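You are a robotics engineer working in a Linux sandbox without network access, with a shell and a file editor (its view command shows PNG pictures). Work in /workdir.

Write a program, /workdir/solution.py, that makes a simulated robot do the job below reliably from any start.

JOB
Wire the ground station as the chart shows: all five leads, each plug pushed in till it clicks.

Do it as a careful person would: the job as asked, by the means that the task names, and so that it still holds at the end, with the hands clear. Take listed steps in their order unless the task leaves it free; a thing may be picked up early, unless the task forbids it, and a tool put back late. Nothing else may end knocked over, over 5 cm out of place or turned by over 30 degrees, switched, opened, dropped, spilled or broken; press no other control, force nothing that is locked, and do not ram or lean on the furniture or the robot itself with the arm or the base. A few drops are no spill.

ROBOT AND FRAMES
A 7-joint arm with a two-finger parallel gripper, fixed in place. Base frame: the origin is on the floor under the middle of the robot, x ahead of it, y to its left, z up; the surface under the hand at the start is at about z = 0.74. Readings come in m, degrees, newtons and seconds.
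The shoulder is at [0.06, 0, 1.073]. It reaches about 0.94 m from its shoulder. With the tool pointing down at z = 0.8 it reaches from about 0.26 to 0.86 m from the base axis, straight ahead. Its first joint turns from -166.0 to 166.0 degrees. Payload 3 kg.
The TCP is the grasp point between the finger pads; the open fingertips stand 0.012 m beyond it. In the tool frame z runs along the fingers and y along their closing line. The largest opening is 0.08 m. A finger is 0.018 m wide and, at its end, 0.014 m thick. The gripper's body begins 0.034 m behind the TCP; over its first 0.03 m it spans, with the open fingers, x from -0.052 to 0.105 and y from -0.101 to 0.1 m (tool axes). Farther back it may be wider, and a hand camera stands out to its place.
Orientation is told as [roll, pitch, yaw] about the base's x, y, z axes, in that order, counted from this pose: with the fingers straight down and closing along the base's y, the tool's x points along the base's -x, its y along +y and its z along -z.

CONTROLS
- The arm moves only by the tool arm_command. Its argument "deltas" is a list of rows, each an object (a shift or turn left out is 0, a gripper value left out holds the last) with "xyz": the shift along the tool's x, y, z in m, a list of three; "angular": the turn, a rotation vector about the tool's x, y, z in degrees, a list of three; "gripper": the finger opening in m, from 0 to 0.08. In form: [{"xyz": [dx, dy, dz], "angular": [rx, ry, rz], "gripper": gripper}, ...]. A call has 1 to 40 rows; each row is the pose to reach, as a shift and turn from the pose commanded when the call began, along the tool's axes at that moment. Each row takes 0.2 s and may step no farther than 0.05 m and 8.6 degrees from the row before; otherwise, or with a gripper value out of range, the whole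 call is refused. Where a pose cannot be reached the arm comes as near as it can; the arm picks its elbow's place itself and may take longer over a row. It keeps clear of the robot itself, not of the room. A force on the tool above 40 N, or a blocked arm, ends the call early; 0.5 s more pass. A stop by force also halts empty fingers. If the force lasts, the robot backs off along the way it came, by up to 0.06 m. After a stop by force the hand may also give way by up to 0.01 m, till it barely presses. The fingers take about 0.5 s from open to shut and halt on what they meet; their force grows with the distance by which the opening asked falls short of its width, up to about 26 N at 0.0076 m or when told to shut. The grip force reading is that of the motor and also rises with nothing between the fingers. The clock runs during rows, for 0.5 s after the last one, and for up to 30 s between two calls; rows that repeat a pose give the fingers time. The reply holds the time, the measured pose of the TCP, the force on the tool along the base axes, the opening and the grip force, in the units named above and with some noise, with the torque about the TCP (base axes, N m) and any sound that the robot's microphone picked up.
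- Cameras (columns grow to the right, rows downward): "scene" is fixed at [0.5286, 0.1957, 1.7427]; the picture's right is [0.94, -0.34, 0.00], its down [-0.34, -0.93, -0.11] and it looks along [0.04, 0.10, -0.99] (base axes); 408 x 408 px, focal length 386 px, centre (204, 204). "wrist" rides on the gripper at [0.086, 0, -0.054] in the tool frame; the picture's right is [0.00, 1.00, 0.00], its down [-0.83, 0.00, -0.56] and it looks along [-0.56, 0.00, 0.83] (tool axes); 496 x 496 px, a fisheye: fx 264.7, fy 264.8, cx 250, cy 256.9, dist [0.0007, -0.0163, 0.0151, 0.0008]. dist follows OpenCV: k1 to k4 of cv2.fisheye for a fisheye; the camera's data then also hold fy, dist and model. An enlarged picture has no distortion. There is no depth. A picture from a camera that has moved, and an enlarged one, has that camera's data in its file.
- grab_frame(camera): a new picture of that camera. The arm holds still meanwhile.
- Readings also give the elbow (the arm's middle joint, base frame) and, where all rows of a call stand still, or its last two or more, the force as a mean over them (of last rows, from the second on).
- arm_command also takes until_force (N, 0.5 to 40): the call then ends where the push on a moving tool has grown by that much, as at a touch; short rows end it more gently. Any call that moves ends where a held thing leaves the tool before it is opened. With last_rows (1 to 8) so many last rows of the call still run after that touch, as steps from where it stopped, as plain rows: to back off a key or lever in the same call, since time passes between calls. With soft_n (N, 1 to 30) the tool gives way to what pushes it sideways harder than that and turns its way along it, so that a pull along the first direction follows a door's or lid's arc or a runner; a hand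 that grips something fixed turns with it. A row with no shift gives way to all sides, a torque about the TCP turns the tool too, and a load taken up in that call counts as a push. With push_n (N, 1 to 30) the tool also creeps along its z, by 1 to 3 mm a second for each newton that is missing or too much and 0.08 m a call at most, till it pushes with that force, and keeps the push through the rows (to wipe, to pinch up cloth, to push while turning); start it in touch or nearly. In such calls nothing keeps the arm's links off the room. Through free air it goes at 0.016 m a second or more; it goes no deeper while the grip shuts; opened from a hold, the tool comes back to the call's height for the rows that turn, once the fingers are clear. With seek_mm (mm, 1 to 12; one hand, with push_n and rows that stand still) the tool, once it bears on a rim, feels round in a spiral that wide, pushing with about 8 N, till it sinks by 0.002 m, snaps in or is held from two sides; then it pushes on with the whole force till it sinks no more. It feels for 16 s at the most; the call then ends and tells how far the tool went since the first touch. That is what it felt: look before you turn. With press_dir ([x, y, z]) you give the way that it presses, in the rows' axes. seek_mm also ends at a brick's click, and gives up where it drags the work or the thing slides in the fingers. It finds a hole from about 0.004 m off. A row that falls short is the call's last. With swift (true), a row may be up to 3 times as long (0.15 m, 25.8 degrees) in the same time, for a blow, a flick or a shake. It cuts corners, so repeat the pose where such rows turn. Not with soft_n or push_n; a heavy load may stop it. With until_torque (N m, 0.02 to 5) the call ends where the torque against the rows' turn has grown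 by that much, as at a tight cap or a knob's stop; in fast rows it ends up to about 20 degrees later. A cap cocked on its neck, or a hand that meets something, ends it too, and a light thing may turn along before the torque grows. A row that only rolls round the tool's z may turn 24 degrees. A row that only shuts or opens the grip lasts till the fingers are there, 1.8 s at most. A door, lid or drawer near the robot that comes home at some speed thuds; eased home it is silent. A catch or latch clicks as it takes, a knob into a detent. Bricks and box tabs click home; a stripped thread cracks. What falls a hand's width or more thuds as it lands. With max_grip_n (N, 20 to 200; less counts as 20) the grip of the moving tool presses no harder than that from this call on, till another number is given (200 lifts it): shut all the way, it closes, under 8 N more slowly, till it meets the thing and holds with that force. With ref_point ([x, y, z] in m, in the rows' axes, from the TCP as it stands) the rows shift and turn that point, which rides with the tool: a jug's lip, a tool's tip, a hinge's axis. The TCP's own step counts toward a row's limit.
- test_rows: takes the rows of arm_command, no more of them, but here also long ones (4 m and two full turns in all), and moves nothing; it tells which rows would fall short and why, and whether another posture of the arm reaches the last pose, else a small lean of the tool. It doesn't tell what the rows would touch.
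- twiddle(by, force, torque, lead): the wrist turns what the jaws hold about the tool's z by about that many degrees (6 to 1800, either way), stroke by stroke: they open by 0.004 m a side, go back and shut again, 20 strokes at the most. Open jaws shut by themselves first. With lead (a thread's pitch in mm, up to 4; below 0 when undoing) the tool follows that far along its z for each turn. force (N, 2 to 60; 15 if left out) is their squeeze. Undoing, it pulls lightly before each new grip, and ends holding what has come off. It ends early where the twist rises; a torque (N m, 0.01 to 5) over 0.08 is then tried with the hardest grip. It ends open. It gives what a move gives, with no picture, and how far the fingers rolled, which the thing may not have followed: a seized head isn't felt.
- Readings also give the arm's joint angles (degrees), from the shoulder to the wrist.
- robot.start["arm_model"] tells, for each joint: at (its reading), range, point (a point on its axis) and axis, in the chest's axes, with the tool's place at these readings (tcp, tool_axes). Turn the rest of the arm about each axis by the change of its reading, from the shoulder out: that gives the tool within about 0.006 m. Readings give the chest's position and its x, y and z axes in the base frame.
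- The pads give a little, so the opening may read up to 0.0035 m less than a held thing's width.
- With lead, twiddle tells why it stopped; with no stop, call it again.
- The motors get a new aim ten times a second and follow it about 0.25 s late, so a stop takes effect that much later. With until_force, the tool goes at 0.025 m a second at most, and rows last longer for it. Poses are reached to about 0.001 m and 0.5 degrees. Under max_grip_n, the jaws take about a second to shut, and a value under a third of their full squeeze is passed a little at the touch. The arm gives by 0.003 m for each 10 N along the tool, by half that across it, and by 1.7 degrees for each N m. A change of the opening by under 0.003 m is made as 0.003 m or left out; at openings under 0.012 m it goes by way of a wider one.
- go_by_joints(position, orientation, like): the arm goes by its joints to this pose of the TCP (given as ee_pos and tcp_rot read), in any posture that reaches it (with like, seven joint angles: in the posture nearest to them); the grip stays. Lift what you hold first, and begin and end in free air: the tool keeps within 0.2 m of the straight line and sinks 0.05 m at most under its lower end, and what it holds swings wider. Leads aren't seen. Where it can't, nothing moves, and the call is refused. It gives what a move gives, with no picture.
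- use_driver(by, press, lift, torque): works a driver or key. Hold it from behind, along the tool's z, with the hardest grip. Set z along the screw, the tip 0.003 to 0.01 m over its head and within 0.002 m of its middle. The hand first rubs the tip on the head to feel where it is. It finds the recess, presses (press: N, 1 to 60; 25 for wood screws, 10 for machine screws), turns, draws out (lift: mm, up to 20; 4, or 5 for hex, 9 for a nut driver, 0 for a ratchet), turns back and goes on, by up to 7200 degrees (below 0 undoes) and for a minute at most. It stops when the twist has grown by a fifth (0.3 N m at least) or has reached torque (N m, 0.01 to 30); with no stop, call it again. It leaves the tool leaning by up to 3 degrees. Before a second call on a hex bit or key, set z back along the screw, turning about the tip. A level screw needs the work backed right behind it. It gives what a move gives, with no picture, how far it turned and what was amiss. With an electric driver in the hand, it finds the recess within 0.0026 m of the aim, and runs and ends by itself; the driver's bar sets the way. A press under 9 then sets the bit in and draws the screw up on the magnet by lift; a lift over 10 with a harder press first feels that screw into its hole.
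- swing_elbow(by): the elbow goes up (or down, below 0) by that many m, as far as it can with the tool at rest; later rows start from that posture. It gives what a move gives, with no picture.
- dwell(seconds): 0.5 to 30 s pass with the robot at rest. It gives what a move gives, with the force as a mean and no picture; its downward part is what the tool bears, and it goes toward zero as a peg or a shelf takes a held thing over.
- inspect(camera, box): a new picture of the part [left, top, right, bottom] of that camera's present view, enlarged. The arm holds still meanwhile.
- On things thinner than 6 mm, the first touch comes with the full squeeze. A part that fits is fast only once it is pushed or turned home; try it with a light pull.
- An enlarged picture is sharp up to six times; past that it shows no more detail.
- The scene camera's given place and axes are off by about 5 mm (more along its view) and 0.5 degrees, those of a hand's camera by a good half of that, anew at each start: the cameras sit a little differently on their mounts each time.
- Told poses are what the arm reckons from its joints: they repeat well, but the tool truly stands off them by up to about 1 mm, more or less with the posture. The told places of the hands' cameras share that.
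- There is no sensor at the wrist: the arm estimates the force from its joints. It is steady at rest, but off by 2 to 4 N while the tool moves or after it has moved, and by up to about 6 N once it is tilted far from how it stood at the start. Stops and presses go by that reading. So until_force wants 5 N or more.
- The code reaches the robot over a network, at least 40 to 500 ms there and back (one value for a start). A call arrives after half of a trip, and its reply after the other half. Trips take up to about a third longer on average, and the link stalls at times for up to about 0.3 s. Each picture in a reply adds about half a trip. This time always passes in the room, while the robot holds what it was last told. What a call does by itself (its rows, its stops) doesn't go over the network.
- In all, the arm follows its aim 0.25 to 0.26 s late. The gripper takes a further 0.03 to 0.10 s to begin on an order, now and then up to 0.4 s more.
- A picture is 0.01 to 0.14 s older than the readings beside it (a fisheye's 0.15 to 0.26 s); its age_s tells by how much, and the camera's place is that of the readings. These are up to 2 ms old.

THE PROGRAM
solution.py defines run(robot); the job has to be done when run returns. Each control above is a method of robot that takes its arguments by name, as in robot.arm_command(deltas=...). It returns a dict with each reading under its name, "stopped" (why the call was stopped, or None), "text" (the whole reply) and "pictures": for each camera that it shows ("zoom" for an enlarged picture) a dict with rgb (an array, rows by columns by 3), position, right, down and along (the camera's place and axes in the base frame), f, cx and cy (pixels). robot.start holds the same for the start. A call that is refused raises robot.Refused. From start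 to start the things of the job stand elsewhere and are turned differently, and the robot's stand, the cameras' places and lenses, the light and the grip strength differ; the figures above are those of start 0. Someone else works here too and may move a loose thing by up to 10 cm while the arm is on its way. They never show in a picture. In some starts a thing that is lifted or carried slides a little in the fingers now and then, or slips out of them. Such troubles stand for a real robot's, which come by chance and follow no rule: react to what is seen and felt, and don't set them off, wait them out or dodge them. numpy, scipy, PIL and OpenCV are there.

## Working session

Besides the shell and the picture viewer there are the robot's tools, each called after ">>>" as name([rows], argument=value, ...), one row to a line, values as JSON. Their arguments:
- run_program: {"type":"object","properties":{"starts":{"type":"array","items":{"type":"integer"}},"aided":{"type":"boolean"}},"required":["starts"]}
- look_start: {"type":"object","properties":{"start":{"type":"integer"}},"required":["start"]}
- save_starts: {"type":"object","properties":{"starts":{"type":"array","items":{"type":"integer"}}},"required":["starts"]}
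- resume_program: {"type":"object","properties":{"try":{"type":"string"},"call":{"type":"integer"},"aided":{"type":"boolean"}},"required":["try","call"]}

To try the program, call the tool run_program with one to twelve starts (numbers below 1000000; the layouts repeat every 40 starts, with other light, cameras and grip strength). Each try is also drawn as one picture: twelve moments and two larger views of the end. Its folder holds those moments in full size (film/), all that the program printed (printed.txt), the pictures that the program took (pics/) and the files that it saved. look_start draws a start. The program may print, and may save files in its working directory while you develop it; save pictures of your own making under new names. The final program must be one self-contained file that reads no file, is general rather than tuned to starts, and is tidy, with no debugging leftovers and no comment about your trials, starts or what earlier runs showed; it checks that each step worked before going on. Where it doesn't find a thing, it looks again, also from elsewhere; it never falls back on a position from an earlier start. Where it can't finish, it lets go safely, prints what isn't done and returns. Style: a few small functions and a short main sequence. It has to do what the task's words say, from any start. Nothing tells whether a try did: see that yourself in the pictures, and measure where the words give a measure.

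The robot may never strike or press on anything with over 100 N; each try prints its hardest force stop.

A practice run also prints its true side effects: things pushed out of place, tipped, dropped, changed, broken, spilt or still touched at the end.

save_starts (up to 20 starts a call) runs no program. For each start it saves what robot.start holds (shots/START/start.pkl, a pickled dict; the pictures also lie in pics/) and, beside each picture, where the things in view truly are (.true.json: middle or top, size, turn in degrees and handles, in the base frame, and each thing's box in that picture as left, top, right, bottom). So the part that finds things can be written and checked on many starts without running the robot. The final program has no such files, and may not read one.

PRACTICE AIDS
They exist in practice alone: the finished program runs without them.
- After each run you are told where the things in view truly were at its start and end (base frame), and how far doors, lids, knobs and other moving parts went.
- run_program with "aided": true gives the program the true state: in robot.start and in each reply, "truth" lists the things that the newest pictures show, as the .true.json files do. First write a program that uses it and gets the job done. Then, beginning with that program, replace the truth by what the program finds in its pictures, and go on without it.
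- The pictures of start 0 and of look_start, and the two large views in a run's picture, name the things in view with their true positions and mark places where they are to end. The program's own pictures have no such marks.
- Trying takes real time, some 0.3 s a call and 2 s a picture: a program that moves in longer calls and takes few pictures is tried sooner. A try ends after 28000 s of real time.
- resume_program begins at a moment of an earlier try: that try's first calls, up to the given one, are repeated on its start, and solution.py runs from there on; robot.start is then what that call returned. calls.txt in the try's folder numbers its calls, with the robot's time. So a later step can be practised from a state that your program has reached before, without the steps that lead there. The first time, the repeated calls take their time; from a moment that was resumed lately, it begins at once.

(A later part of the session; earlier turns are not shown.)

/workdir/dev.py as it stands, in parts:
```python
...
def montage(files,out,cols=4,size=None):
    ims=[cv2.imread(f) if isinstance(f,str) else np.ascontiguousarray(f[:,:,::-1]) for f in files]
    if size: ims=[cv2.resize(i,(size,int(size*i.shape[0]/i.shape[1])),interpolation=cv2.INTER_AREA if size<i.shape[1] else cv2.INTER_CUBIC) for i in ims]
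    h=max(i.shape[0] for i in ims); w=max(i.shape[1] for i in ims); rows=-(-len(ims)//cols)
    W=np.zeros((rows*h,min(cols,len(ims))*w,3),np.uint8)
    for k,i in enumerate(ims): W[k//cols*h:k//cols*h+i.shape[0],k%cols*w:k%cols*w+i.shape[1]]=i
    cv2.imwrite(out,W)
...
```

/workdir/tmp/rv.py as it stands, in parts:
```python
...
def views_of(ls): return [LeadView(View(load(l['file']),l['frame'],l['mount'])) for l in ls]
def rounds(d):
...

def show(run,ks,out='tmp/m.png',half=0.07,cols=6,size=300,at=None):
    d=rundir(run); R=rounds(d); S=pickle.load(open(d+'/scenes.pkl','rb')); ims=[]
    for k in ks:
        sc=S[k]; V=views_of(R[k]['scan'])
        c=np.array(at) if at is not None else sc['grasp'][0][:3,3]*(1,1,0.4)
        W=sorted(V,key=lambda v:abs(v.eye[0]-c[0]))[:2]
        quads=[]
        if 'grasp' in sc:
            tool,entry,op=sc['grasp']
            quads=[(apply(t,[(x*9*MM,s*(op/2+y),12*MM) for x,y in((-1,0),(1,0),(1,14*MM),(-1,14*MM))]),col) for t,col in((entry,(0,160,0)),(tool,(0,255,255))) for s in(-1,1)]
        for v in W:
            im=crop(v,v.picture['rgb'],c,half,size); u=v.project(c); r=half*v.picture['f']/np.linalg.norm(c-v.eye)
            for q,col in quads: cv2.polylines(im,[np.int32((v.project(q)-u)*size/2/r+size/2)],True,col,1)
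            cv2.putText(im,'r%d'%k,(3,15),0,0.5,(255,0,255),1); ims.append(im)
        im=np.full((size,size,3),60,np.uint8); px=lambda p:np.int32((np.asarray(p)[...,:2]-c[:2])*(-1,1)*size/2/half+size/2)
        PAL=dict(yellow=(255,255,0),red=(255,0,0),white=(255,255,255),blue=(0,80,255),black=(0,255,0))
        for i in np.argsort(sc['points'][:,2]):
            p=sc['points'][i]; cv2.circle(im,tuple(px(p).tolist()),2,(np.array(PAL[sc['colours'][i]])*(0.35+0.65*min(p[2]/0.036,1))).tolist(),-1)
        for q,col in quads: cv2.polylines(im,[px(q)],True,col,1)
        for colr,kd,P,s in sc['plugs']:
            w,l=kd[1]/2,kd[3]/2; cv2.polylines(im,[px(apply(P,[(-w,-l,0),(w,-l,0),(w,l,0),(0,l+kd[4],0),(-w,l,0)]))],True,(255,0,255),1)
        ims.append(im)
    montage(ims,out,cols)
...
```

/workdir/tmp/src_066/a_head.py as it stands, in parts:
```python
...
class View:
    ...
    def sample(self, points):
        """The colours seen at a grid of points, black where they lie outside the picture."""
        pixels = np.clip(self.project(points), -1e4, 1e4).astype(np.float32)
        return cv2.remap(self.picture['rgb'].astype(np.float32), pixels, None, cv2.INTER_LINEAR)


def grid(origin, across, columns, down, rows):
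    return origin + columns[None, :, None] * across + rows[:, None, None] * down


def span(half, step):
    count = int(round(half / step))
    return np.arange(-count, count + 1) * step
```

>>> run_program(starts=[347,387,427,388,428,468,350,390,430,329,369])

```text
start 347: the program ran to its end; ended at 906 s after 533 calls; force stops 0; side effects: none; picture: runs/067_start347/film.png
truly, at the start (base frame, m): yellow lead middle [0.395, 0.391, 0.742]; yellow lead plug middle [0.414, 0.489, 0.745], turned -25.0 degrees; yellow lead plug middle [0.457, 0.469, 0.745], turned -25.0 degrees; red lead middle [0.418, 0.419, 0.746]; red lead plug middle [0.525, 0.465, 0.745], turned -79.0 degrees; red lead plug middle [0.533, 0.418, 0.745], turned -80.0 degrees; white lead middle [0.543, 0.308, 0.742]; white lead plug middle [0.601, 0.393, 0.744], turned -47.0 degrees; white lead plug middle [0.633, 0.357, 0.744], turned -47.0 degrees; blue lead middle [0.618, 0.224, 0.743]; blue lead plug middle [0.664, 0.332, 0.745], turned -35.0 degrees; blue lead plug middle [0.703, 0.304, 0.746], turned -37.0 degrees; black lead middle [0.664, 0.203, 0.744]; black lead plug middle [0.741, 0.264, 0.745], turned -65.0 degrees; black lead plug middle [0.761, 0.221, 0.745], turned -65.0 degrees
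truly, at the end (base frame, m): yellow lead middle [0.454, 0.481, 0.759]; yellow lead plug middle [0.485, 0.582, 0.776], turned -45.0 degrees; yellow lead plug middle [0.556, 0.511, 0.775], turned -45.0 degrees; red lead middle [0.512, 0.403, 0.76]; red lead plug middle [0.516, 0.547, 0.775], turned -45.0 degrees; red lead plug middle [0.656, 0.406, 0.776], turned -45.0 degrees; white lead middle [0.57, 0.365, 0.758]; white lead plug middle [0.588, 0.477, 0.776], turned -45.0 degrees; white lead plug middle [0.689, 0.374, 0.775], turned -45.0 degrees; blue lead middle [0.619, 0.299, 0.757]; blue lead plug middle [0.619, 0.443, 0.775], turned -45.0 degrees; blue lead plug middle [0.764, 0.298, 0.776], turned -47.0 degrees; black lead middle [0.694, 0.24, 0.761]; black lead plug middle [0.721, 0.341, 0.775], turned -45.0 degrees; black lead plug middle [0.801, 0.261, 0.776], turned -45.0 degrees; lithium cell middle [1.025, 0.014, 0.779], turned 135.0 degrees
late: black
r4 n165 9 bla (445,-78,5) h-31 s1.20 c0.2 p6 a-2 | dz 0.0 F3 gap -1.1 | own 0.97 oth 0.00 sag 0.00 dep -7.9 sag 0.00 dep -7.7 pus 4.4 OK
r5 n208 7 bla (386,-27,7) h-12 s0.69 c8.0 CABLE p-8 a-41 z17 e(-8,13,13) | dz 0.3 F2 gap -4.0 MISS | --
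r9 n329 2 yel (84,-81,5) h-40 s1.24 c0.4 a-3 l3 | dz 0.3 F3 gap -1.3 | own 0.64 oth 0.17 park (100,-79) --
   nothing to take; plugs [('black', array([381., -24.,   7.]), 0.71)]
r12 n397 7 bla (380,-24,8) h-5 s0.73 c8.4 CABLE p-6 a-101 m12 z29 | dz -0.1 F1 gap -1.3 | park (350,-59) lif 1.00 --
10 of 10 plugs have clicked home.
rounds 18 cal 35 0.18 outs [1.0, 1.5, 1.2, 0.9, 0.8, 1.2, 0.3, 1.0, 1.5, 1.2] real 1419

start 387: the program ran to its end; ended at 741 s after 471 calls; force stops 0; side effects: none; picture: runs/067_start387/film.png
truly, at the start (base frame, m): yellow lead middle [0.395, 0.391, 0.742]; yellow lead plug middle [0.414, 0.489, 0.745], turned -25.0 degrees; yellow lead plug middle [0.457, 0.469, 0.745], turned -25.0 degrees; red lead middle [0.418, 0.419, 0.746]; red lead plug middle [0.525, 0.465, 0.745], turned -79.0 degrees; red lead plug middle [0.533, 0.418, 0.745], turned -80.0 degrees; white lead middle [0.543, 0.308, 0.742]; white lead plug middle [0.601, 0.393, 0.744], turned -47.0 degrees; white lead plug middle [0.633, 0.357, 0.744], turned -47.0 degrees; blue lead middle [0.618, 0.224, 0.743]; blue lead plug middle [0.664, 0.332, 0.745], turned -35.0 degrees; blue lead plug middle [0.703, 0.304, 0.746], turned -37.0 degrees; black lead middle [0.664, 0.203, 0.744]; black lead plug middle [0.741, 0.264, 0.745], turned -65.0 degrees; black lead plug middle [0.761, 0.221, 0.745], turned -65.0 degrees
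truly, at the end (base frame, m): yellow lead middle [0.454, 0.481, 0.759]; yellow lead plug middle [0.485, 0.582, 0.776], turned -45.0 degrees; yellow lead plug middle [0.556, 0.511, 0.776], turned -45.0 degrees; red lead middle [0.512, 0.404, 0.76]; red lead plug middle [0.516, 0.547, 0.775], turned -45.0 degrees; red lead plug middle [0.656, 0.406, 0.776], turned -45.0 degrees; white lead middle [0.571, 0.365, 0.758]; white lead plug middle [0.588, 0.477, 0.776], turned -45.0 degrees; white lead plug middle [0.689, 0.374, 0.775], turned -45.0 degrees; blue lead middle [0.62, 0.298, 0.757]; blue lead plug middle [0.619, 0.443, 0.776], turned -45.0 degrees; blue lead plug middle [0.764, 0.297, 0.775], turned -45.0 degrees; black lead middle [0.697, 0.236, 0.761]; black lead plug middle [0.721, 0.341, 0.775], turned -46.0 degrees; black lead plug middle [0.801, 0.261, 0.776], turned -45.0 degrees; lithium cell middle [1.025, 0.014, 0.779], turned 135.0 degrees
late: black
r5 n201 7 bla (385,-30,7) h-15 s0.70 c8.0 CABLE p-10 a-41 z17 e(-7,13,13) | dz 0.2 F1 gap -1.1 | park (350,-59) lif 1.00 --
r10 n359 2 yel (84,-82,4) h-40 s1.12 c0.2 p-4 a-4 | dz 0.3 F1 gap -1.2 | own 0.44 oth 0.44 park (100,-79) --
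10 of 10 plugs have clicked home.
rounds 16 cal 35 0.14 outs [1.0, 1.5, 1.8, 0.5, 0.6, 1.5, 0.1, 0.8, 0.6, 0.7] real 1165

start 427: the program ran to its end; ended at 1188 s after 614 calls; force stops 0; side effects: none; picture: runs/067_start427/film.png
truly, at the start (base frame, m): yellow lead middle [0.395, 0.391, 0.742]; yellow lead plug middle [0.414, 0.489, 0.745], turned -25.0 degrees; yellow lead plug middle [0.457, 0.469, 0.745], turned -25.0 degrees; red lead middle [0.418, 0.419, 0.746]; red lead plug middle [0.525, 0.465, 0.745], turned -79.0 degrees; red lead plug middle [0.533, 0.418, 0.745], turned -80.0 degrees; white lead middle [0.543, 0.308, 0.742]; white lead plug middle [0.601, 0.393, 0.744], turned -47.0 degrees; white lead plug middle [0.633, 0.357, 0.744], turned -47.0 degrees; blue lead middle [0.618, 0.224, 0.743]; blue lead plug middle [0.664, 0.332, 0.745], turned -35.0 degrees; blue lead plug middle [0.703, 0.304, 0.746], turned -37.0 degrees; black lead middle [0.664, 0.203, 0.744]; black lead plug middle [0.741, 0.264, 0.745], turned -65.0 degrees; black lead plug middle [0.761, 0.221, 0.745], turned -65.0 degrees
truly, at the end (base frame, m): yellow lead middle [0.454, 0.481, 0.759]; yellow lead plug middle [0.485, 0.582, 0.776], turned -45.0 degrees; yellow lead plug middle [0.556, 0.511, 0.776], turned -45.0 degrees; red lead middle [0.512, 0.403, 0.761]; red lead plug middle [0.516, 0.547, 0.775], turned -45.0 degrees; red lead plug middle [0.656, 0.406, 0.776], turned -45.0 degrees; white lead middle [0.571, 0.364, 0.758]; white lead plug middle [0.588, 0.477, 0.776], turned -45.0 degrees; white lead plug middle [0.689, 0.374, 0.775], turned -45.0 degrees; blue lead middle [0.62, 0.298, 0.759]; blue lead plug middle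 [0.619, 0.443, 0.776], turned -45.0 degrees; blue lead plug middle [0.764, 0.298, 0.776], turned -45.0 degrees; black lead middle [0.698, 0.236, 0.765]; black lead plug middle [0.721, 0.341, 0.775], turned -45.0 degrees; black lead plug middle [0.801, 0.261, 0.776], turned -45.0 degrees; lithium cell middle [1.025, 0.014, 0.779], turned 135.0 degrees
late: black
r5 n198 7 bla (383,-27,6) h-10 s0.70 c8.0 CABLE p-7 a-90 m12 z23 | dz 0.1 F-0 gap -1.0 | park (350,-59) lif 1.00 <pop@207> --
r6 n222 7 bla (347,-53,5) h35 s1.10 c6.1 CABLE p-4 a-40 | dz 0.4 F-1 gap -1.4 | park (379,-89) --
r8 n278 8 blu (399,-26,6) h-43 s0.94 c8.1 CABLE a-50 m20 l3 | dz 3.2 F5 gap -4.0 MISS | --
r12 n398 2 yel (83,-82,5) h-40 s1.24 c0.4 a-3 l3 | dz -0.2 F-0 gap -1.4 | own 0.44 oth 0.41 park (100,-79) --
r14 n453 8 blu (392,-24,6) h-46 s0.93 c8.8 CABLE p4 a-108 m28 | dz 0.1 F0 gap -1.4 | park (429,-89) --
10 of 10 plugs have clicked home.
rounds 21 cal 35 0.13 outs [1.0, 1.2, 1.2, 0.9, 0.8, 1.0, 0.5, 0.8, 0.8, 0.5] real 1676

start 388: the program ran to its end; ended at 938 s after 520 calls; force stops 0; side effects: none; picture: runs/067_start388/film.png
truly, at the start (base frame, m): yellow lead middle [0.597, 0.06, 0.742]; yellow lead plug middle [0.694, 0.083, 0.745], turned -90.0 degrees; yellow lead plug middle [0.694, 0.035, 0.745], turned -90.0 degrees; red lead middle [0.646, -0.012, 0.742]; red lead plug middle [0.76, 0.015, 0.745], turned -88.0 degrees; red lead plug middle [0.762, -0.033, 0.745], turned -88.0 degrees; white lead middle [0.579, -0.035, 0.743]; white lead plug middle [0.679, -0.017, 0.744], turned -93.0 degrees; white lead plug middle [0.676, -0.065, 0.744], turned -93.0 degrees; blue lead middle [0.639, -0.257, 0.744]; blue lead plug middle [0.744, -0.203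, 0.745], turned -75.0 degrees; blue lead plug middle [0.754, -0.25, 0.745], turned -76.0 degrees; black lead middle [0.637, -0.32, 0.744]; black lead plug middle [0.733, -0.308, 0.745], turned -95.0 degrees; black lead plug middle [0.73, -0.352, 0.745], turned -95.0 degrees
truly, at the end (base frame, m): yellow lead middle [0.711, 0.071, 0.759]; yellow lead plug middle [0.804, 0.118, 0.776], turned -90.0 degrees; yellow lead plug middle [0.804, 0.018, 0.776], turned -90.0 degrees; red lead middle [0.698, -0.027, 0.759]; red lead plug middle [0.801, 0.072, 0.776], turned -90.0 degrees; red lead plug middle [0.801, -0.127, 0.776], turned -90.0 degrees; white lead middle [0.71, -0.099, 0.763]; white lead plug middle [0.803, -0.028, 0.776], turned -90.0 degrees; white lead plug middle [0.802, -0.173, 0.776], turned -90.0 degrees; blue lead middle [0.699, -0.177, 0.758]; blue lead plug middle [0.801, -0.074, 0.776], turned -90.0 degrees; blue lead plug middle [0.801, -0.28, 0.776], turned -91.0 degrees; black lead middle [0.711, -0.278, 0.758]; black lead plug middle [0.801, -0.219, 0.775], turned -90.0 degrees; black lead plug middle [0.801, -0.332, 0.776], turned -90.0 degrees; wiring chart middle [1.101, -0.11, 0.888], turned -105.0 degrees
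late: blue
r3 n137 8 blu (378,-46,8) h-9 s0.98 c1.2 a-3 m10 l6 | dz 0.3 F3 gap -0.7 | own 0.98 oth 0.01 sag 0.00 pus -3.5 sag 0.00 pus -5.0 sag 0.00 pus -0.53 OK
r5 n218 5 red (152,-47,6) h-2 s1.23 c0.8 a-3 l6 | dz 0.6 F3 gap -1.1 | own 0.93 oth 0.00 sag 5.0 park (140,-59) --
r8 n310 2 yel (96,-110,6) h-55 s1.19 c2.3 a-3 e(-9,13,13) | dz 0.8 F2 gap -1.4 | own 0.37 oth 0.23 park (90,-69) --
r11 n399 6 whi (217,-108,7) h-29 s0.81 c7.9 CABLE a-39 m-4 e(13,-8,8) | dz 0.7 F3 gap -1.7 | park (240,-180) --
10 of 10 plugs have clicked home.
rounds 17 cal 35 0.17 outs [1.2, 1.2, 1.8, 0.7, 0.5, 1.5, 0.5, 1.2, 1.0, 0.5] real 1449

start 428: the program ran to its end; ended at 847 s after 474 calls; force stops 0; side effects: none; picture: runs/067_start428/film.png
truly, at the start (base frame, m): yellow lead middle [0.597, 0.06, 0.742]; yellow lead plug middle [0.694, 0.084, 0.745], turned -90.0 degrees; yellow lead plug middle [0.694, 0.035, 0.745], turned -90.0 degrees; red lead middle [0.646, -0.012, 0.742]; red lead plug middle [0.76, 0.016, 0.745], turned -88.0 degrees; red lead plug middle [0.762, -0.032, 0.745], turned -88.0 degrees; white lead middle [0.579, -0.035, 0.743]; white lead plug middle [0.679, -0.016, 0.744], turned -93.0 degrees; white lead plug middle [0.676, -0.064, 0.744], turned -93.0 degrees; blue lead middle [0.639, -0.257, 0.744]; blue lead plug middle [0.744, -0.203, 0.745], turned -75.0 degrees; blue lead plug middle [0.754, -0.25, 0.745], turned -76.0 degrees; black lead middle [0.637, -0.32, 0.744]; black lead plug middle [0.733, -0.308, 0.745], turned -95.0 degrees; black lead plug middle [0.73, -0.352, 0.745], turned -95.0 degrees
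truly, at the end (base frame, m): yellow lead middle [0.711, 0.07, 0.759]; yellow lead plug middle [0.804, 0.118, 0.776], turned -90.0 degrees; yellow lead plug middle [0.804, 0.018, 0.775], turned -90.0 degrees; red lead middle [0.698, -0.026, 0.759]; red lead plug middle [0.801, 0.072, 0.776], turned -90.0 degrees; red lead plug middle [0.801, -0.127, 0.776], turned -90.0 degrees; white lead middle [0.71, -0.1, 0.764]; white lead plug middle [0.803, -0.028, 0.776], turned -90.0 degrees; white lead plug middle [0.802, -0.173, 0.776], turned -90.0 degrees; blue lead middle [0.7, -0.176, 0.759]; blue lead plug middle [0.801, -0.074, 0.776], turned -90.0 degrees; blue lead plug middle [0.801, -0.28, 0.777], turned -91.0 degrees; black lead middle [0.711, -0.278, 0.758]; black lead plug middle [0.801, -0.219, 0.776], turned -90.0 degrees; black lead plug middle [0.801, -0.332, 0.776], turned -90.0 degrees; lithium cell middle [0.785, -0.665, 0.779], turned 90.0 degrees
late: blue
r7 n272 2 yel (96,-107,6) h-53 s1.23 c2.0 a-7 m-10 | dz -0.2 F0 gap -1.1 | own 0.54 oth 0.30 park (99,-89) --
10 of 10 plugs have clicked home.
rounds 16 cal 34 0.14 outs [1.5, 1.5, 1.8, 0.5, 0.6, 1.8, 0.1, 0.8, 0.8, 1.0] real 1297

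start 468: the program ran to its end; ended at 1887 s after 1119 calls; force stops 0; side effects: none; picture: runs/067_start468/film.png
truly, at the start (base frame, m): yellow lead middle [0.597, 0.06, 0.742]; yellow lead plug middle [0.694, 0.084, 0.745], turned -90.0 degrees; yellow lead plug middle [0.694, 0.035, 0.745], turned -90.0 degrees; red lead middle [0.646, -0.012, 0.742]; red lead plug middle [0.76, 0.016, 0.745], turned -88.0 degrees; red lead plug middle [0.762, -0.032, 0.745], turned -88.0 degrees; white lead middle [0.579, -0.035, 0.743]; white lead plug middle [0.679, -0.016, 0.744], turned -93.0 degrees; white lead plug middle [0.676, -0.064, 0.744], turned -93.0 degrees; blue lead middle [0.639, -0.257, 0.744]; blue lead plug middle [0.744, -0.203, 0.745], turned -75.0 degrees; blue lead plug middle [0.754, -0.25, 0.745], turned -76.0 degrees; black lead middle [0.637, -0.32, 0.744]; black lead plug middle [0.733, -0.308, 0.745], turned -95.0 degrees; black lead plug middle [0.73, -0.352, 0.745], turned -95.0 degrees
truly, at the end (base frame, m): yellow lead middle [0.712, 0.073, 0.759]; yellow lead plug middle [0.804, 0.118, 0.776], turned -90.0 degrees; yellow lead plug middle [0.804, 0.018, 0.776], turned -90.0 degrees; red lead middle [0.698, -0.027, 0.757]; red lead plug middle [0.801, 0.072, 0.776], turned -90.0 degrees; red lead plug middle [0.801, -0.127, 0.775], turned -89.0 degrees; white lead middle [0.71, -0.1, 0.761]; white lead plug middle [0.803, -0.028, 0.776], turned -89.0 degrees; white lead plug middle [0.802, -0.173, 0.776], turned -90.0 degrees; blue lead middle [0.7, -0.174, 0.76]; blue lead plug middle [0.801, -0.074, 0.776], turned -90.0 degrees; blue lead plug middle [0.801, -0.28, 0.777], turned -90.0 degrees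; black lead middle [0.713, -0.284, 0.761]; black lead plug middle [0.801, -0.219, 0.775], turned -87.0 degrees; black lead plug middle [0.801, -0.332, 0.775], turned -88.0 degrees; wiring chart middle [1.101, -0.11, 0.888], turned -105.0 degrees
late: blue
r1 n72 7 bla (404,-48,5) h0 s1.18 c0.8 a-3 l6 | dz 0.2 F3 gap -1.4 | own 0.93 oth 0.03 sag 2.6 dep -9.7 sag 1.7 dep -9.5 sag 2.0 dep -9.1 sag 2.9 dep -8.0 sag 2.4 dep -7.9 sag 3.9 dep -7.0 pus 3.1 park (410,-69) --
   !! call 160 stopped in row 2: the held thing left the tool; the commanded pose is now the measured one [0.4, 0.8, 0.7]
r2 n152 7 bla (413,-46,8) h-36 s0.97 c2.4 p14 a-1 m20 l6 fla 14.1 gap 9.6 f 0.70 | dz 0.4 F0 gap -1.4 | own 1.00 oth 0.00 sag 0.00 dep -10.2 sag 0.00 dep -10.1 sag 0.00 dep -10.1 sag 0.00 dep -10.0 sag 0.00 dep -9.7 sag 0.00 dep -9.9 sag 0.00 dep -9.8 park (420,-79) --
r7 n378 2 yel (96,-107,5) h-54 s1.23 c1.8 a-7 m-10 | dz 0.3 F0 gap -1.1 | own 0.43 oth 0.16 park (100,-89) --
r8 n400 2 yel (102,-85,5) h-45 s1.20 c0.6 a-3 m10 | dz 0.3 F2 gap -1.1 | own 0.75 oth 0.00 sag 0.00 dep -10.2 pus 3.0 park (130,-89) --
r12 n531 8 blu (355,-45,6) h39 s1.00 c7.7 CABLE p4 a-80 | dz 0.8 F4 gap -1.4 | park (360,-89) --
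r13 n564 <pop, thud@541> 9 bla (584,-143,5) h-100 s1.30 c1.8 a-3 l10 | dz 0.4 F5 gap -1.4 | own 0.97 oth 0.00 sag 0.00 dep -6.2 pus 2.9 OK
r15 n631 8 blu (399,-62,10) h-32 s0.92 c0.9 p-10 a-3 m10 l3 fla 13.6 gap 20.7 f 12.9 | dz 0.3 F1 gap -0.6 | own 0.93 oth 0.01 sag 0.00 pus -3.8 sag 0.00 pus -2.5 sag 0.00 pus -7.7 sag 0.00 pus -6.4 sag 0.00 pus -1.9 sag 0.00 pus -8.1 sag 0.00 pus -6.9 park (400,-89) --
r16 n731 8 blu (408,-98,9) h-44 s0.97 c0.7 p-12 a-1 l3 fla 13.5 gap 20.7 f 8.9 | dz 1.4 F1 gap -0.6 | own 0.98 oth 0.00 sag 0.00 pus -3.9 sag 0.00 pus -6.1 sag 0.00 pus -7.3 sag 0.00 pus -7.8 sag 0.00 pus -3.7 sag 0.00 pus -7.0 sag 0.00 pus -7.4 park (400,-59) --
r17 n828 8 blu (400,-60,9) h-27 s0.82 c2.7 p-16 a-1 m10 l3 fla 13.6 gap 20.7 f 10.5 | dz 1.5 F1 gap -0.6 | own 0.98 oth 0.01 sag 0.00 pus -2.1 sag 0.00 pus -3.9 sag 0.00 pus -2.3 sag 0.00 pus -6.9 sag 0.00 pus -2.9 sag 0.00 pus -4.9 sag 0.00 pus -5.8 park (490,-59) --
r18 n926 8 blu (486,-64,8) h-45 s1.09 c2.4 p-8 a-4 m20 l3 | dz 0.3 F2 gap -0.6 | own 0.89 oth 0.01 sag 0.00 pus -1.7 sag 0.00 pus -3.2 sag 0.00 pus -4.0 sag 0.00 pus -5.7 sag 0.00 pus -1.8 sag 0.00 pus -3.7 sag 0.00 pus -4.9 park (540,-89) --
10 of 10 plugs have clicked home.
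rounds 24 cal 34 0.15 outs [0.5, 0.8, 0.5, 1.2, 0.5, 0.4, 0.3, 1.2, 0.3, 1.2] real 2717

start 350: the program ran to its end; ended at 712 s after 449 calls; force stops 0; side effects: none; picture: runs/067_start350/film.png
truly, at the start (base frame, m): yellow lead middle [0.257, 0.412, 0.742]; yellow lead plug middle [0.303, 0.5, 0.745], turned -42.0 degrees; yellow lead plug middle [0.339, 0.468, 0.745], turned -42.0 degrees; red lead middle [0.353, 0.407, 0.743]; red lead plug middle [0.379, 0.521, 0.745], turned -24.0 degrees; red lead plug middle [0.422, 0.503, 0.745], turned -25.0 degrees; white lead middle [0.38, 0.402, 0.743]; white lead plug middle [0.455, 0.469, 0.745], turned -61.0 degrees; white lead plug middle [0.478, 0.429, 0.744], turned -61.0 degrees; blue lead middle [0.504, 0.219, 0.743]; blue lead plug middle [0.502, 0.336, 0.745], turned -12.0 degrees; blue lead plug middle [0.549, 0.327, 0.745], turned -10.0 degrees; black lead middle [0.503, 0.188, 0.745]; black lead plug middle [0.554, 0.273, 0.746], turned -45.0 degrees; black lead plug middle [0.596, 0.226, 0.745], turned -56.0 degrees
truly, at the end (base frame, m): yellow lead middle [0.313, 0.551, 0.759]; yellow lead plug middle [0.344, 0.652, 0.776], turned -45.0 degrees; yellow lead plug middle [0.415, 0.582, 0.775], turned -45.0 degrees; red lead middle [0.371, 0.474, 0.757]; red lead plug middle [0.374, 0.617, 0.775], turned -45.0 degrees; red lead plug middle [0.515, 0.477, 0.775], turned -45.0 degrees; white lead middle [0.432, 0.432, 0.759]; white lead plug middle [0.446, 0.548, 0.776], turned -44.0 degrees; white lead plug middle [0.548, 0.445, 0.776], turned -45.0 degrees; blue lead middle [0.477, 0.37, 0.76]; blue lead plug middle [0.477, 0.514, 0.776], turned -45.0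 degrees; blue lead plug middle [0.622, 0.368, 0.777], turned -46.0 degrees; black lead middle [0.557, 0.306, 0.758]; black lead plug middle [0.58, 0.411, 0.776], turned -45.0 degrees; black lead plug middle [0.66, 0.332, 0.775], turned -45.0 degrees; wiring chart middle [0.681, 0.705, 0.888], turned -32.0 degrees
late: blue
10 of 10 plugs have clicked home.
rounds 14 cal 35 0.17 outs [2.0, 2.0, 2.0, 0.9, 0.5, 1.8, 0.6, 1.5, 0.8, 0.5] real 1193

start 390: the program ran to its end; ended at 761 s after 445 calls; force stops 0; side effects: none; picture: runs/067_start390/film.png
truly, at the start (base frame, m): yellow lead middle [0.257, 0.412, 0.742]; yellow lead plug middle [0.303, 0.5, 0.745], turned -42.0 degrees; yellow lead plug middle [0.339, 0.468, 0.745], turned -42.0 degrees; red lead middle [0.353, 0.407, 0.743]; red lead plug middle [0.379, 0.521, 0.745], turned -24.0 degrees; red lead plug middle [0.422, 0.503, 0.745], turned -25.0 degrees; white lead middle [0.38, 0.402, 0.743]; white lead plug middle [0.455, 0.469, 0.745], turned -61.0 degrees; white lead plug middle [0.478, 0.429, 0.744], turned -61.0 degrees; blue lead middle [0.504, 0.219, 0.743]; blue lead plug middle [0.502, 0.336, 0.745], turned -12.0 degrees; blue lead plug middle [0.549, 0.327, 0.745], turned -10.0 degrees; black lead middle [0.503, 0.188, 0.745]; black lead plug middle [0.554, 0.273, 0.746], turned -45.0 degrees; black lead plug middle [0.596, 0.226, 0.745], turned -56.0 degrees
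truly, at the end (base frame, m): yellow lead middle [0.313, 0.551, 0.759]; yellow lead plug middle [0.344, 0.652, 0.776], turned -45.0 degrees; yellow lead plug middle [0.415, 0.582, 0.776], turned -45.0 degrees; red lead middle [0.371, 0.474, 0.758]; red lead plug middle [0.374, 0.617, 0.776], turned -46.0 degrees; red lead plug middle [0.515, 0.477, 0.776], turned -45.0 degrees; white lead middle [0.432, 0.432, 0.759]; white lead plug middle [0.446, 0.548, 0.776], turned -44.0 degrees; white lead plug middle [0.548, 0.445, 0.776], turned -45.0 degrees; blue lead middle [0.477, 0.37, 0.76]; blue lead plug middle [0.477, 0.514, 0.776], turned -45.0 degrees; blue lead plug middle [0.623, 0.368, 0.777], turned -46.0 degrees; black lead middle [0.557, 0.307, 0.759]; black lead plug middle [0.58, 0.412, 0.776], turned -45.0 degrees; black lead plug middle [0.66, 0.332, 0.776], turned -45.0 degrees; wiring chart middle [0.681, 0.705, 0.888], turned -32.0 degrees
late: blue
   !! short 162 [-0.0009 -0.0092 -0.0037]
r3 n134 5 red (184,-54,6) h0 s1.20 c0.2 p-5 a-4 | dz 0.6 F2 gap -1.1 | own 0.89 oth 0.00 sag 0.00 dep -6.3 pus -4.5 sag 0.00 dep -6.8 pus 1.8 OK
10 of 10 plugs have clicked home.
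rounds 14 cal 35 0.10 outs [2.0, 1.2, 2.3, 0.9, 0.9, 0.8, 0.6, 0.4, 0.7, 0.5] real 1158

start 430: the program ran to its end; ended at 683 s after 434 calls; force stops 0; side effects: none; picture: runs/067_start430/film.png
truly, at the start (base frame, m): yellow lead middle [0.257, 0.412, 0.742]; yellow lead plug middle [0.303, 0.5, 0.745], turned -42.0 degrees; yellow lead plug middle [0.339, 0.468, 0.745], turned -42.0 degrees; red lead middle [0.353, 0.407, 0.743]; red lead plug middle [0.379, 0.521, 0.745], turned -24.0 degrees; red lead plug middle [0.422, 0.503, 0.745], turned -25.0 degrees; white lead middle [0.38, 0.402, 0.743]; white lead plug middle [0.455, 0.469, 0.745], turned -61.0 degrees; white lead plug middle [0.478, 0.429, 0.744], turned -61.0 degrees; blue lead middle [0.504, 0.219, 0.743]; blue lead plug middle [0.502, 0.336, 0.745], turned -12.0 degrees; blue lead plug middle [0.549, 0.327, 0.745], turned -10.0 degrees; black lead middle [0.503, 0.188, 0.745]; black lead plug middle [0.554, 0.273, 0.746], turned -45.0 degrees; black lead plug middle [0.596, 0.226, 0.745], turned -56.0 degrees
truly, at the end (base frame, m): yellow lead middle [0.313, 0.551, 0.759]; yellow lead plug middle [0.344, 0.652, 0.776], turned -45.0 degrees; yellow lead plug middle [0.415, 0.582, 0.776], turned -45.0 degrees; red lead middle [0.371, 0.474, 0.758]; red lead plug middle [0.374, 0.617, 0.776], turned -45.0 degrees; red lead plug middle [0.515, 0.477, 0.776], turned -45.0 degrees; white lead middle [0.432, 0.431, 0.758]; white lead plug middle [0.446, 0.548, 0.775], turned -45.0 degrees; white lead plug middle [0.548, 0.445, 0.776], turned -45.0 degrees; blue lead middle [0.477, 0.37, 0.76]; blue lead plug middle [0.477, 0.514, 0.776], turned -45.0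 degrees; blue lead plug middle [0.622, 0.368, 0.777], turned -46.0 degrees; black lead middle [0.557, 0.307, 0.759]; black lead plug middle [0.58, 0.412, 0.776], turned -45.0 degrees; black lead plug middle [0.66, 0.332, 0.776], turned -45.0 degrees; lithium cell middle [0.884, 0.085, 0.779], turned 135.0 degrees
late: blue
10 of 10 plugs have clicked home.
rounds 14 cal 35 0.11 outs [1.2, 1.0, 1.8, 0.9, 0.7, 1.2, 0.5, 1.0, 1.4, 0.5] real 1098

start 329: the program ran to its end; ended at 1401 s after 846 calls; force stops 0; side effects: none; picture: runs/067_start329/film.png
truly, at the start (base frame, m): yellow lead middle [0.226, 0.471, 0.742]; yellow lead plug middle [0.292, 0.546, 0.745], turned -55.0 degrees; yellow lead plug middle [0.32, 0.507, 0.745], turned -55.0 degrees; red lead middle [0.277, 0.384, 0.742]; red lead plug middle [0.349, 0.477, 0.745], turned -49.0 degrees; red lead plug middle [0.38, 0.441, 0.745], turned -50.0 degrees; white lead middle [0.349, 0.347, 0.742]; white lead plug middle [0.421, 0.419, 0.744], turned -59.0 degrees; white lead plug middle [0.446, 0.377, 0.744], turned -59.0 degrees; blue lead middle [0.517, 0.188, 0.744]; blue lead plug middle [0.511, 0.307, 0.745], turned -6.0 degrees; blue lead plug middle [0.556, 0.296, 0.745], turned -12.0 degrees; black lead middle [0.499, 0.189, 0.745]; black lead plug middle [0.575, 0.246, 0.746], turned -66.0 degrees; black lead plug middle [0.601, 0.197, 0.746], turned -77.0 degrees; lithium cell middle [0.884, 0.014, 0.779], turned 135.0 degrees
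truly, at the end (base frame, m): yellow lead middle [0.312, 0.481, 0.759]; yellow lead plug middle [0.344, 0.581, 0.776], turned -45.0 degrees; yellow lead plug middle [0.415, 0.511, 0.776], turned -45.0 degrees; red lead middle [0.385, 0.369, 0.751]; red lead plug middle [0.373, 0.54, 0.775], turned -36.0 degrees; red lead plug middle [0.469, 0.364, 0.746], turned 9.0 degrees; white lead middle [0.448, 0.293, 0.767]; white lead plug middle [0.42, 0.336, 0.752], turned 2.0 degrees; white lead plug middle [0.548, 0.374, 0.776], turned -46.0 degrees; blue lead middle [0.447, 0.299, 0.762]; blue lead plug middle [0.364, 0.311, 0.752], turned -161.0 degrees; blue lead plug middle [0.481, 0.435, 0.775], turned 161.0 degrees; black lead middle [0.546, 0.251, 0.759]; black lead plug middle [0.58, 0.341, 0.775], turned -44.0 degrees; black lead plug middle [0.659, 0.261, 0.776], turned -47.0 degrees; lithium cell middle [0.884, 0.014, 0.779], turned 135.0 degrees
4 F-0 gap -1.3 | park (420,-69) --
   !! short 361 [-0.0006 -0.0102 -0.0011]
r12 n409 8 blu (307,-14,6) h73 s0.91 c8.4 CABLE p10 a-88 m-52 | dz 0.6 F1 gap -1.3 | park (307,-44) --
r13 n430 8 blu (325,-18,6) h55 s0.89 c9.6 CABLE p4 a-95 m-36 | dz 0.4 F-0 gap -1.3 | park (360,-99) --
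   !! short 480 [ 0.0016 -0.0099 -0.0035]
r14 n463 <pop, pop, pop@440> 7 bla (418,-99,6) h-16 s0.87 c0.8 p-7 a-4 | dz 0.5 F-1 gap -1.3 | own 0.92 oth 0.01 sag 0.00 dep -7.3 pus 1.09 OK
r16 n533 4 blu (428,-311,5) h-130 s0.63 c7.0 CABLE a-40 m24 | dz -0.0 F-0 gap -1.3 | park (428,-341) --
r17 n556 4 blu (217,-51,27) h85 s0.74 c8.4 CABLE p-9 a-88 m-36 z32 | dz -0.3 F0 gap -1.0 | park (129,-109) lif 1.00 --
r19 n612 8 blu (156,-98,8) h102 s0.92 c6.8 p-8 a-1 m32 e(-18,-18,4) | dz 0.6 F-0 gap -0.5 | bac 19.6 own 0.71 oth 0.19 park (109,-139) --
r20 n639 8 blu (148,-113,9) h111 s1.03 c0.7 p-8 a-3 | dz 0.2 F-0 gap -0.5 | bac 19.9 own 0.73 oth 0.05 <pop, pop@648> sag 0.00 pus -9.9 sag 0.00 pus -10.6 sag 0.00 pus -9.7 sag 0.00 pus -9.3 sag 0.00 pus -10.4 sag 0.00 pus -5.7 sag 0.00 pus -9.9 park (180,-199) --
r21 n736 8 blu (194,-192,9) h66 s0.98 c4.5 p-10 a-4 z17 fla 15.8 gap 18.9 f 7.7 fla 16.3 gap 18.9 f 1.3 fla 16.7 gap 19.4 f 1.4 | dz -0.7 F4 gap -10.5 MISS | --
r22 n764 3 whi (238,-120,12) h-8 s0.63 c6.0 CABLE p-28 a-43 m20 z38 | dz 0.2 F-0 gap -1.0 | park (210,-139) lif 1.00 --
   !! call 798 stopped in row 4: the held thing left the tool; the commanded pose is now the measured one [0.9, -0.3, -1.6]
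   !! call 815 stopped in row 3: the held thing left the tool; the commanded pose is now the measured one [-0.8, 1.2, -0.9]
   !! call 826 stopped in row 3: the held thing left the tool; the commanded pose is now the measured one [-1.2, -1.1, -0.8]
r23 n788 3 whi (205,-149,15) h16 s0.64 c5.5 p-25 a-1 fla 17.0 gap 10.3 f -1.6 fla 12.6 gap 10.8 f 14.2 sin 0.97 alo 3.0 gap 7.6 rol 1.00 gap 12.4 z 13.2 fla 12.7 gap 7.6 f 12.0 sin 0.97 alo 2.0 gap 7.6 rol 1.00 gap 12.4 z 17.6 fla 17.1 gap 7.6 f -0.30 fla 16.6 gap 7.6 f -1.10 fla 15.3 gap 7.6 f 19.5 sin 0.97 alo 2.0 gap 7.6 rol 1.00 gap 12.4 z 17.8 fla 14.2 gap 7.8 f 0.70 sin 0.97 alo 5.0 gap 7.8 | dz 1.5 F-1 gap -5.2 | park (219,-109) --
Not done: the white lead is not plugged into recorder 5 V IN.
Not done: the red lead is not plugged into power unit 9 V OUT.
Not done: the blue lead is not plugged into monitor SCREEN IN.
7 of 10 plugs have clicked home.
rounds 24 cal 35 0.16 outs [1.5, 5.8, 0.8, inf, 5.8, inf, 0.5, 1.5, inf, 5.2] real 2286

start 369: the program ran to its end; ended at 1123 s after 689 calls; force stops 0; side effects: none; picture: runs/067_start369/film.png
truly, at the start (base frame, m): yellow lead middle [0.226, 0.471, 0.742]; yellow lead plug middle [0.292, 0.546, 0.745], turned -55.0 degrees; yellow lead plug middle [0.32, 0.507, 0.745], turned -55.0 degrees; red lead middle [0.277, 0.384, 0.742]; red lead plug middle [0.349, 0.477, 0.745], turned -49.0 degrees; red lead plug middle [0.38, 0.441, 0.745], turned -50.0 degrees; white lead middle [0.349, 0.347, 0.742]; white lead plug middle [0.421, 0.419, 0.744], turned -59.0 degrees; white lead plug middle [0.446, 0.377, 0.744], turned -59.0 degrees; blue lead middle [0.517, 0.188, 0.744]; blue lead plug middle [0.511, 0.307, 0.745], turned -6.0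 degrees; blue lead plug middle [0.556, 0.296, 0.745], turned -12.0 degrees; black lead middle [0.499, 0.189, 0.745]; black lead plug middle [0.575, 0.246, 0.746], turned -66.0 degrees; black lead plug middle [0.601, 0.197, 0.746], turned -77.0 degrees; wiring chart middle [0.712, 0.602, 0.888], turned -59.0 degrees
truly, at the end (base frame, m): yellow lead middle [0.312, 0.481, 0.759]; yellow lead plug middle [0.344, 0.582, 0.776], turned -45.0 degrees; yellow lead plug middle [0.415, 0.511, 0.775], turned -45.0 degrees; red lead middle [0.37, 0.403, 0.759]; red lead plug middle [0.373, 0.546, 0.777], turned -46.0 degrees; red lead plug middle [0.515, 0.406, 0.776], turned -45.0 degrees; white lead middle [0.432, 0.361, 0.76]; white lead plug middle [0.446, 0.477, 0.776], turned -45.0 degrees; white lead plug middle [0.548, 0.374, 0.776], turned -46.0 degrees; blue lead middle [0.55, 0.193, 0.752]; blue lead plug middle [0.596, 0.255, 0.746], turned -68.0 degrees; blue lead plug middle [0.623, 0.297, 0.776], turned -45.0 degrees; black lead middle [0.568, 0.256, 0.764]; black lead plug middle [0.581, 0.34, 0.776], turned -41.0 degrees; black lead plug middle [0.66, 0.259, 0.776], turned -42.0 degrees; wiring chart middle [0.712, 0.602, 0.888], turned -59.0 degrees
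late: blue
   !! call 46 stopped in row 5: the held thing left the tool; the commanded pose is now the measured one [1.2, -0.4, -0.9]
r0 n38 3 whi (169,-70,5) h-13 s1.23 c0.2 a-3 | dz 0.4 F1 gap -0.8 | own 0.80 oth 0.00 --
   !! short 231 [ 0.0001 -0.0092 -0.0012]
r9 n314 8 blu (341,-64,6) h61 s1.01 c7.6 CABLE p4 a-70 m-4 | dz 0.2 F2 gap -1.5 | park (360,-100) --
r10 n347 <pop, pop@324> 9 bla (516,-109,5) h-40 s1.25 c0.2 a-3 | dz 0.8 F1 gap -1.3 | own 0.91 oth 0.01 sag 0.00 dep -6.7 pus 2.2 OK
r11 n381 7 bla (495,-44,4) h-64 s1.18 c8.0 CABLE a-88 m16 | dz 0.1 F2 gap -1.5 | park (550,-59) --
r12 n401 7 bla (522,-30,5) h-45 s1.26 c7.0 CABLE p8 a-38 m28 | dz 0.2 F2 gap -1.6 | park (510,-69) --
   !! short 447 [-0.     -0.0096 -0.0017]
r15 n493 4 blu (360,-66,6) h0 s0.92 c7.6 CABLE p-3 a-81 m8 | dz -0.5 F2 gap -1.3 | park (350,-149) --
r16 n516 4 blu (368,-109,13) h-10 s0.65 c7.2 CABLE p3 a-70 m16 | dz 0.3 F0 gap -1.1 | park (319,-139) --
r17 n537 4 blu (372,-114,11) h-35 s0.70 c6.8 CABLE a-59 m16 | dz 0.4 F1 gap -1.1 | park (319,-139) --
r18 n560 4 blu (372,-114,7) h-45 s0.88 c9.7 a0 m-32 e(6,-29,15) | dz 10.6 F2 gap 20.8 MISS | --
r19 n580 4 blu (363,-98,8) h-59 s0.83 c7.4 CABLE p-4 a-60 m16 | dz 0.2 F1 gap -1.3 | park (289,-89) --
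r20 n601 4 blu (340,-109,6) h-70 s0.97 c7.2 CABLE a-66 m44 | dz 0.7 F3 gap -1.5 | park (320,-109) --
r21 n624 4 blu (343,-110,7) h-61 s0.99 c7.4 a-7 z17 e(-22,-12,0) | dz 0.8 F2 gap -16.5 MISS | --
r22 n644 4 blu (373,-82,6) h-56 s0.72 c8.4 CABLE a-92 m56 z15 | dz 0.6 F1 gap -1.5 | park (440,-109) lif 1.00 --
r23 n667 4 blu (357,-88,6) h-14 s0.84 c5.5 p-3 a0 e(-28,7,13) | dz -0.1 F0 gap -21.0 MISS | --
Not done: the blue lead is not plugged into recorder SCREEN OUT.
9 of 10 plugs have clicked home.
rounds 24 cal 34 0.10 outs [0.8, 1.4, 0.2, 0.1, inf, 0.4, 0.2, 2.3, 0.2, 5.0] real 1813
```

```bash
cd /workdir && cat > tmp/t_x.py <<'E'
from rv import *
ims=[]
for run in sys.argv[1:]:
    V=views_of(rounds(run)[0]['scan']); c=np.array([0.40,-0.17,0.004])
    v=min(V,key=lambda v:abs(v.eye[0]-0.41))
    P=grid(c,-X,span(0.1,0.00045),Y,span(0.13,0.00045))
    im=v.sample(P).astype(np.uint8); cv2.putText(im,run,(3,570),0,0.5,(255,0,255),1); ims.append(im)
montage(ims,'tmp/m.png',4)
E
./py tmp/t_x.py 067_start329 067_start347 067_start388 067_start350 066_start304 066_start262 060_start202 060_start203
```

```text
(no output)
```

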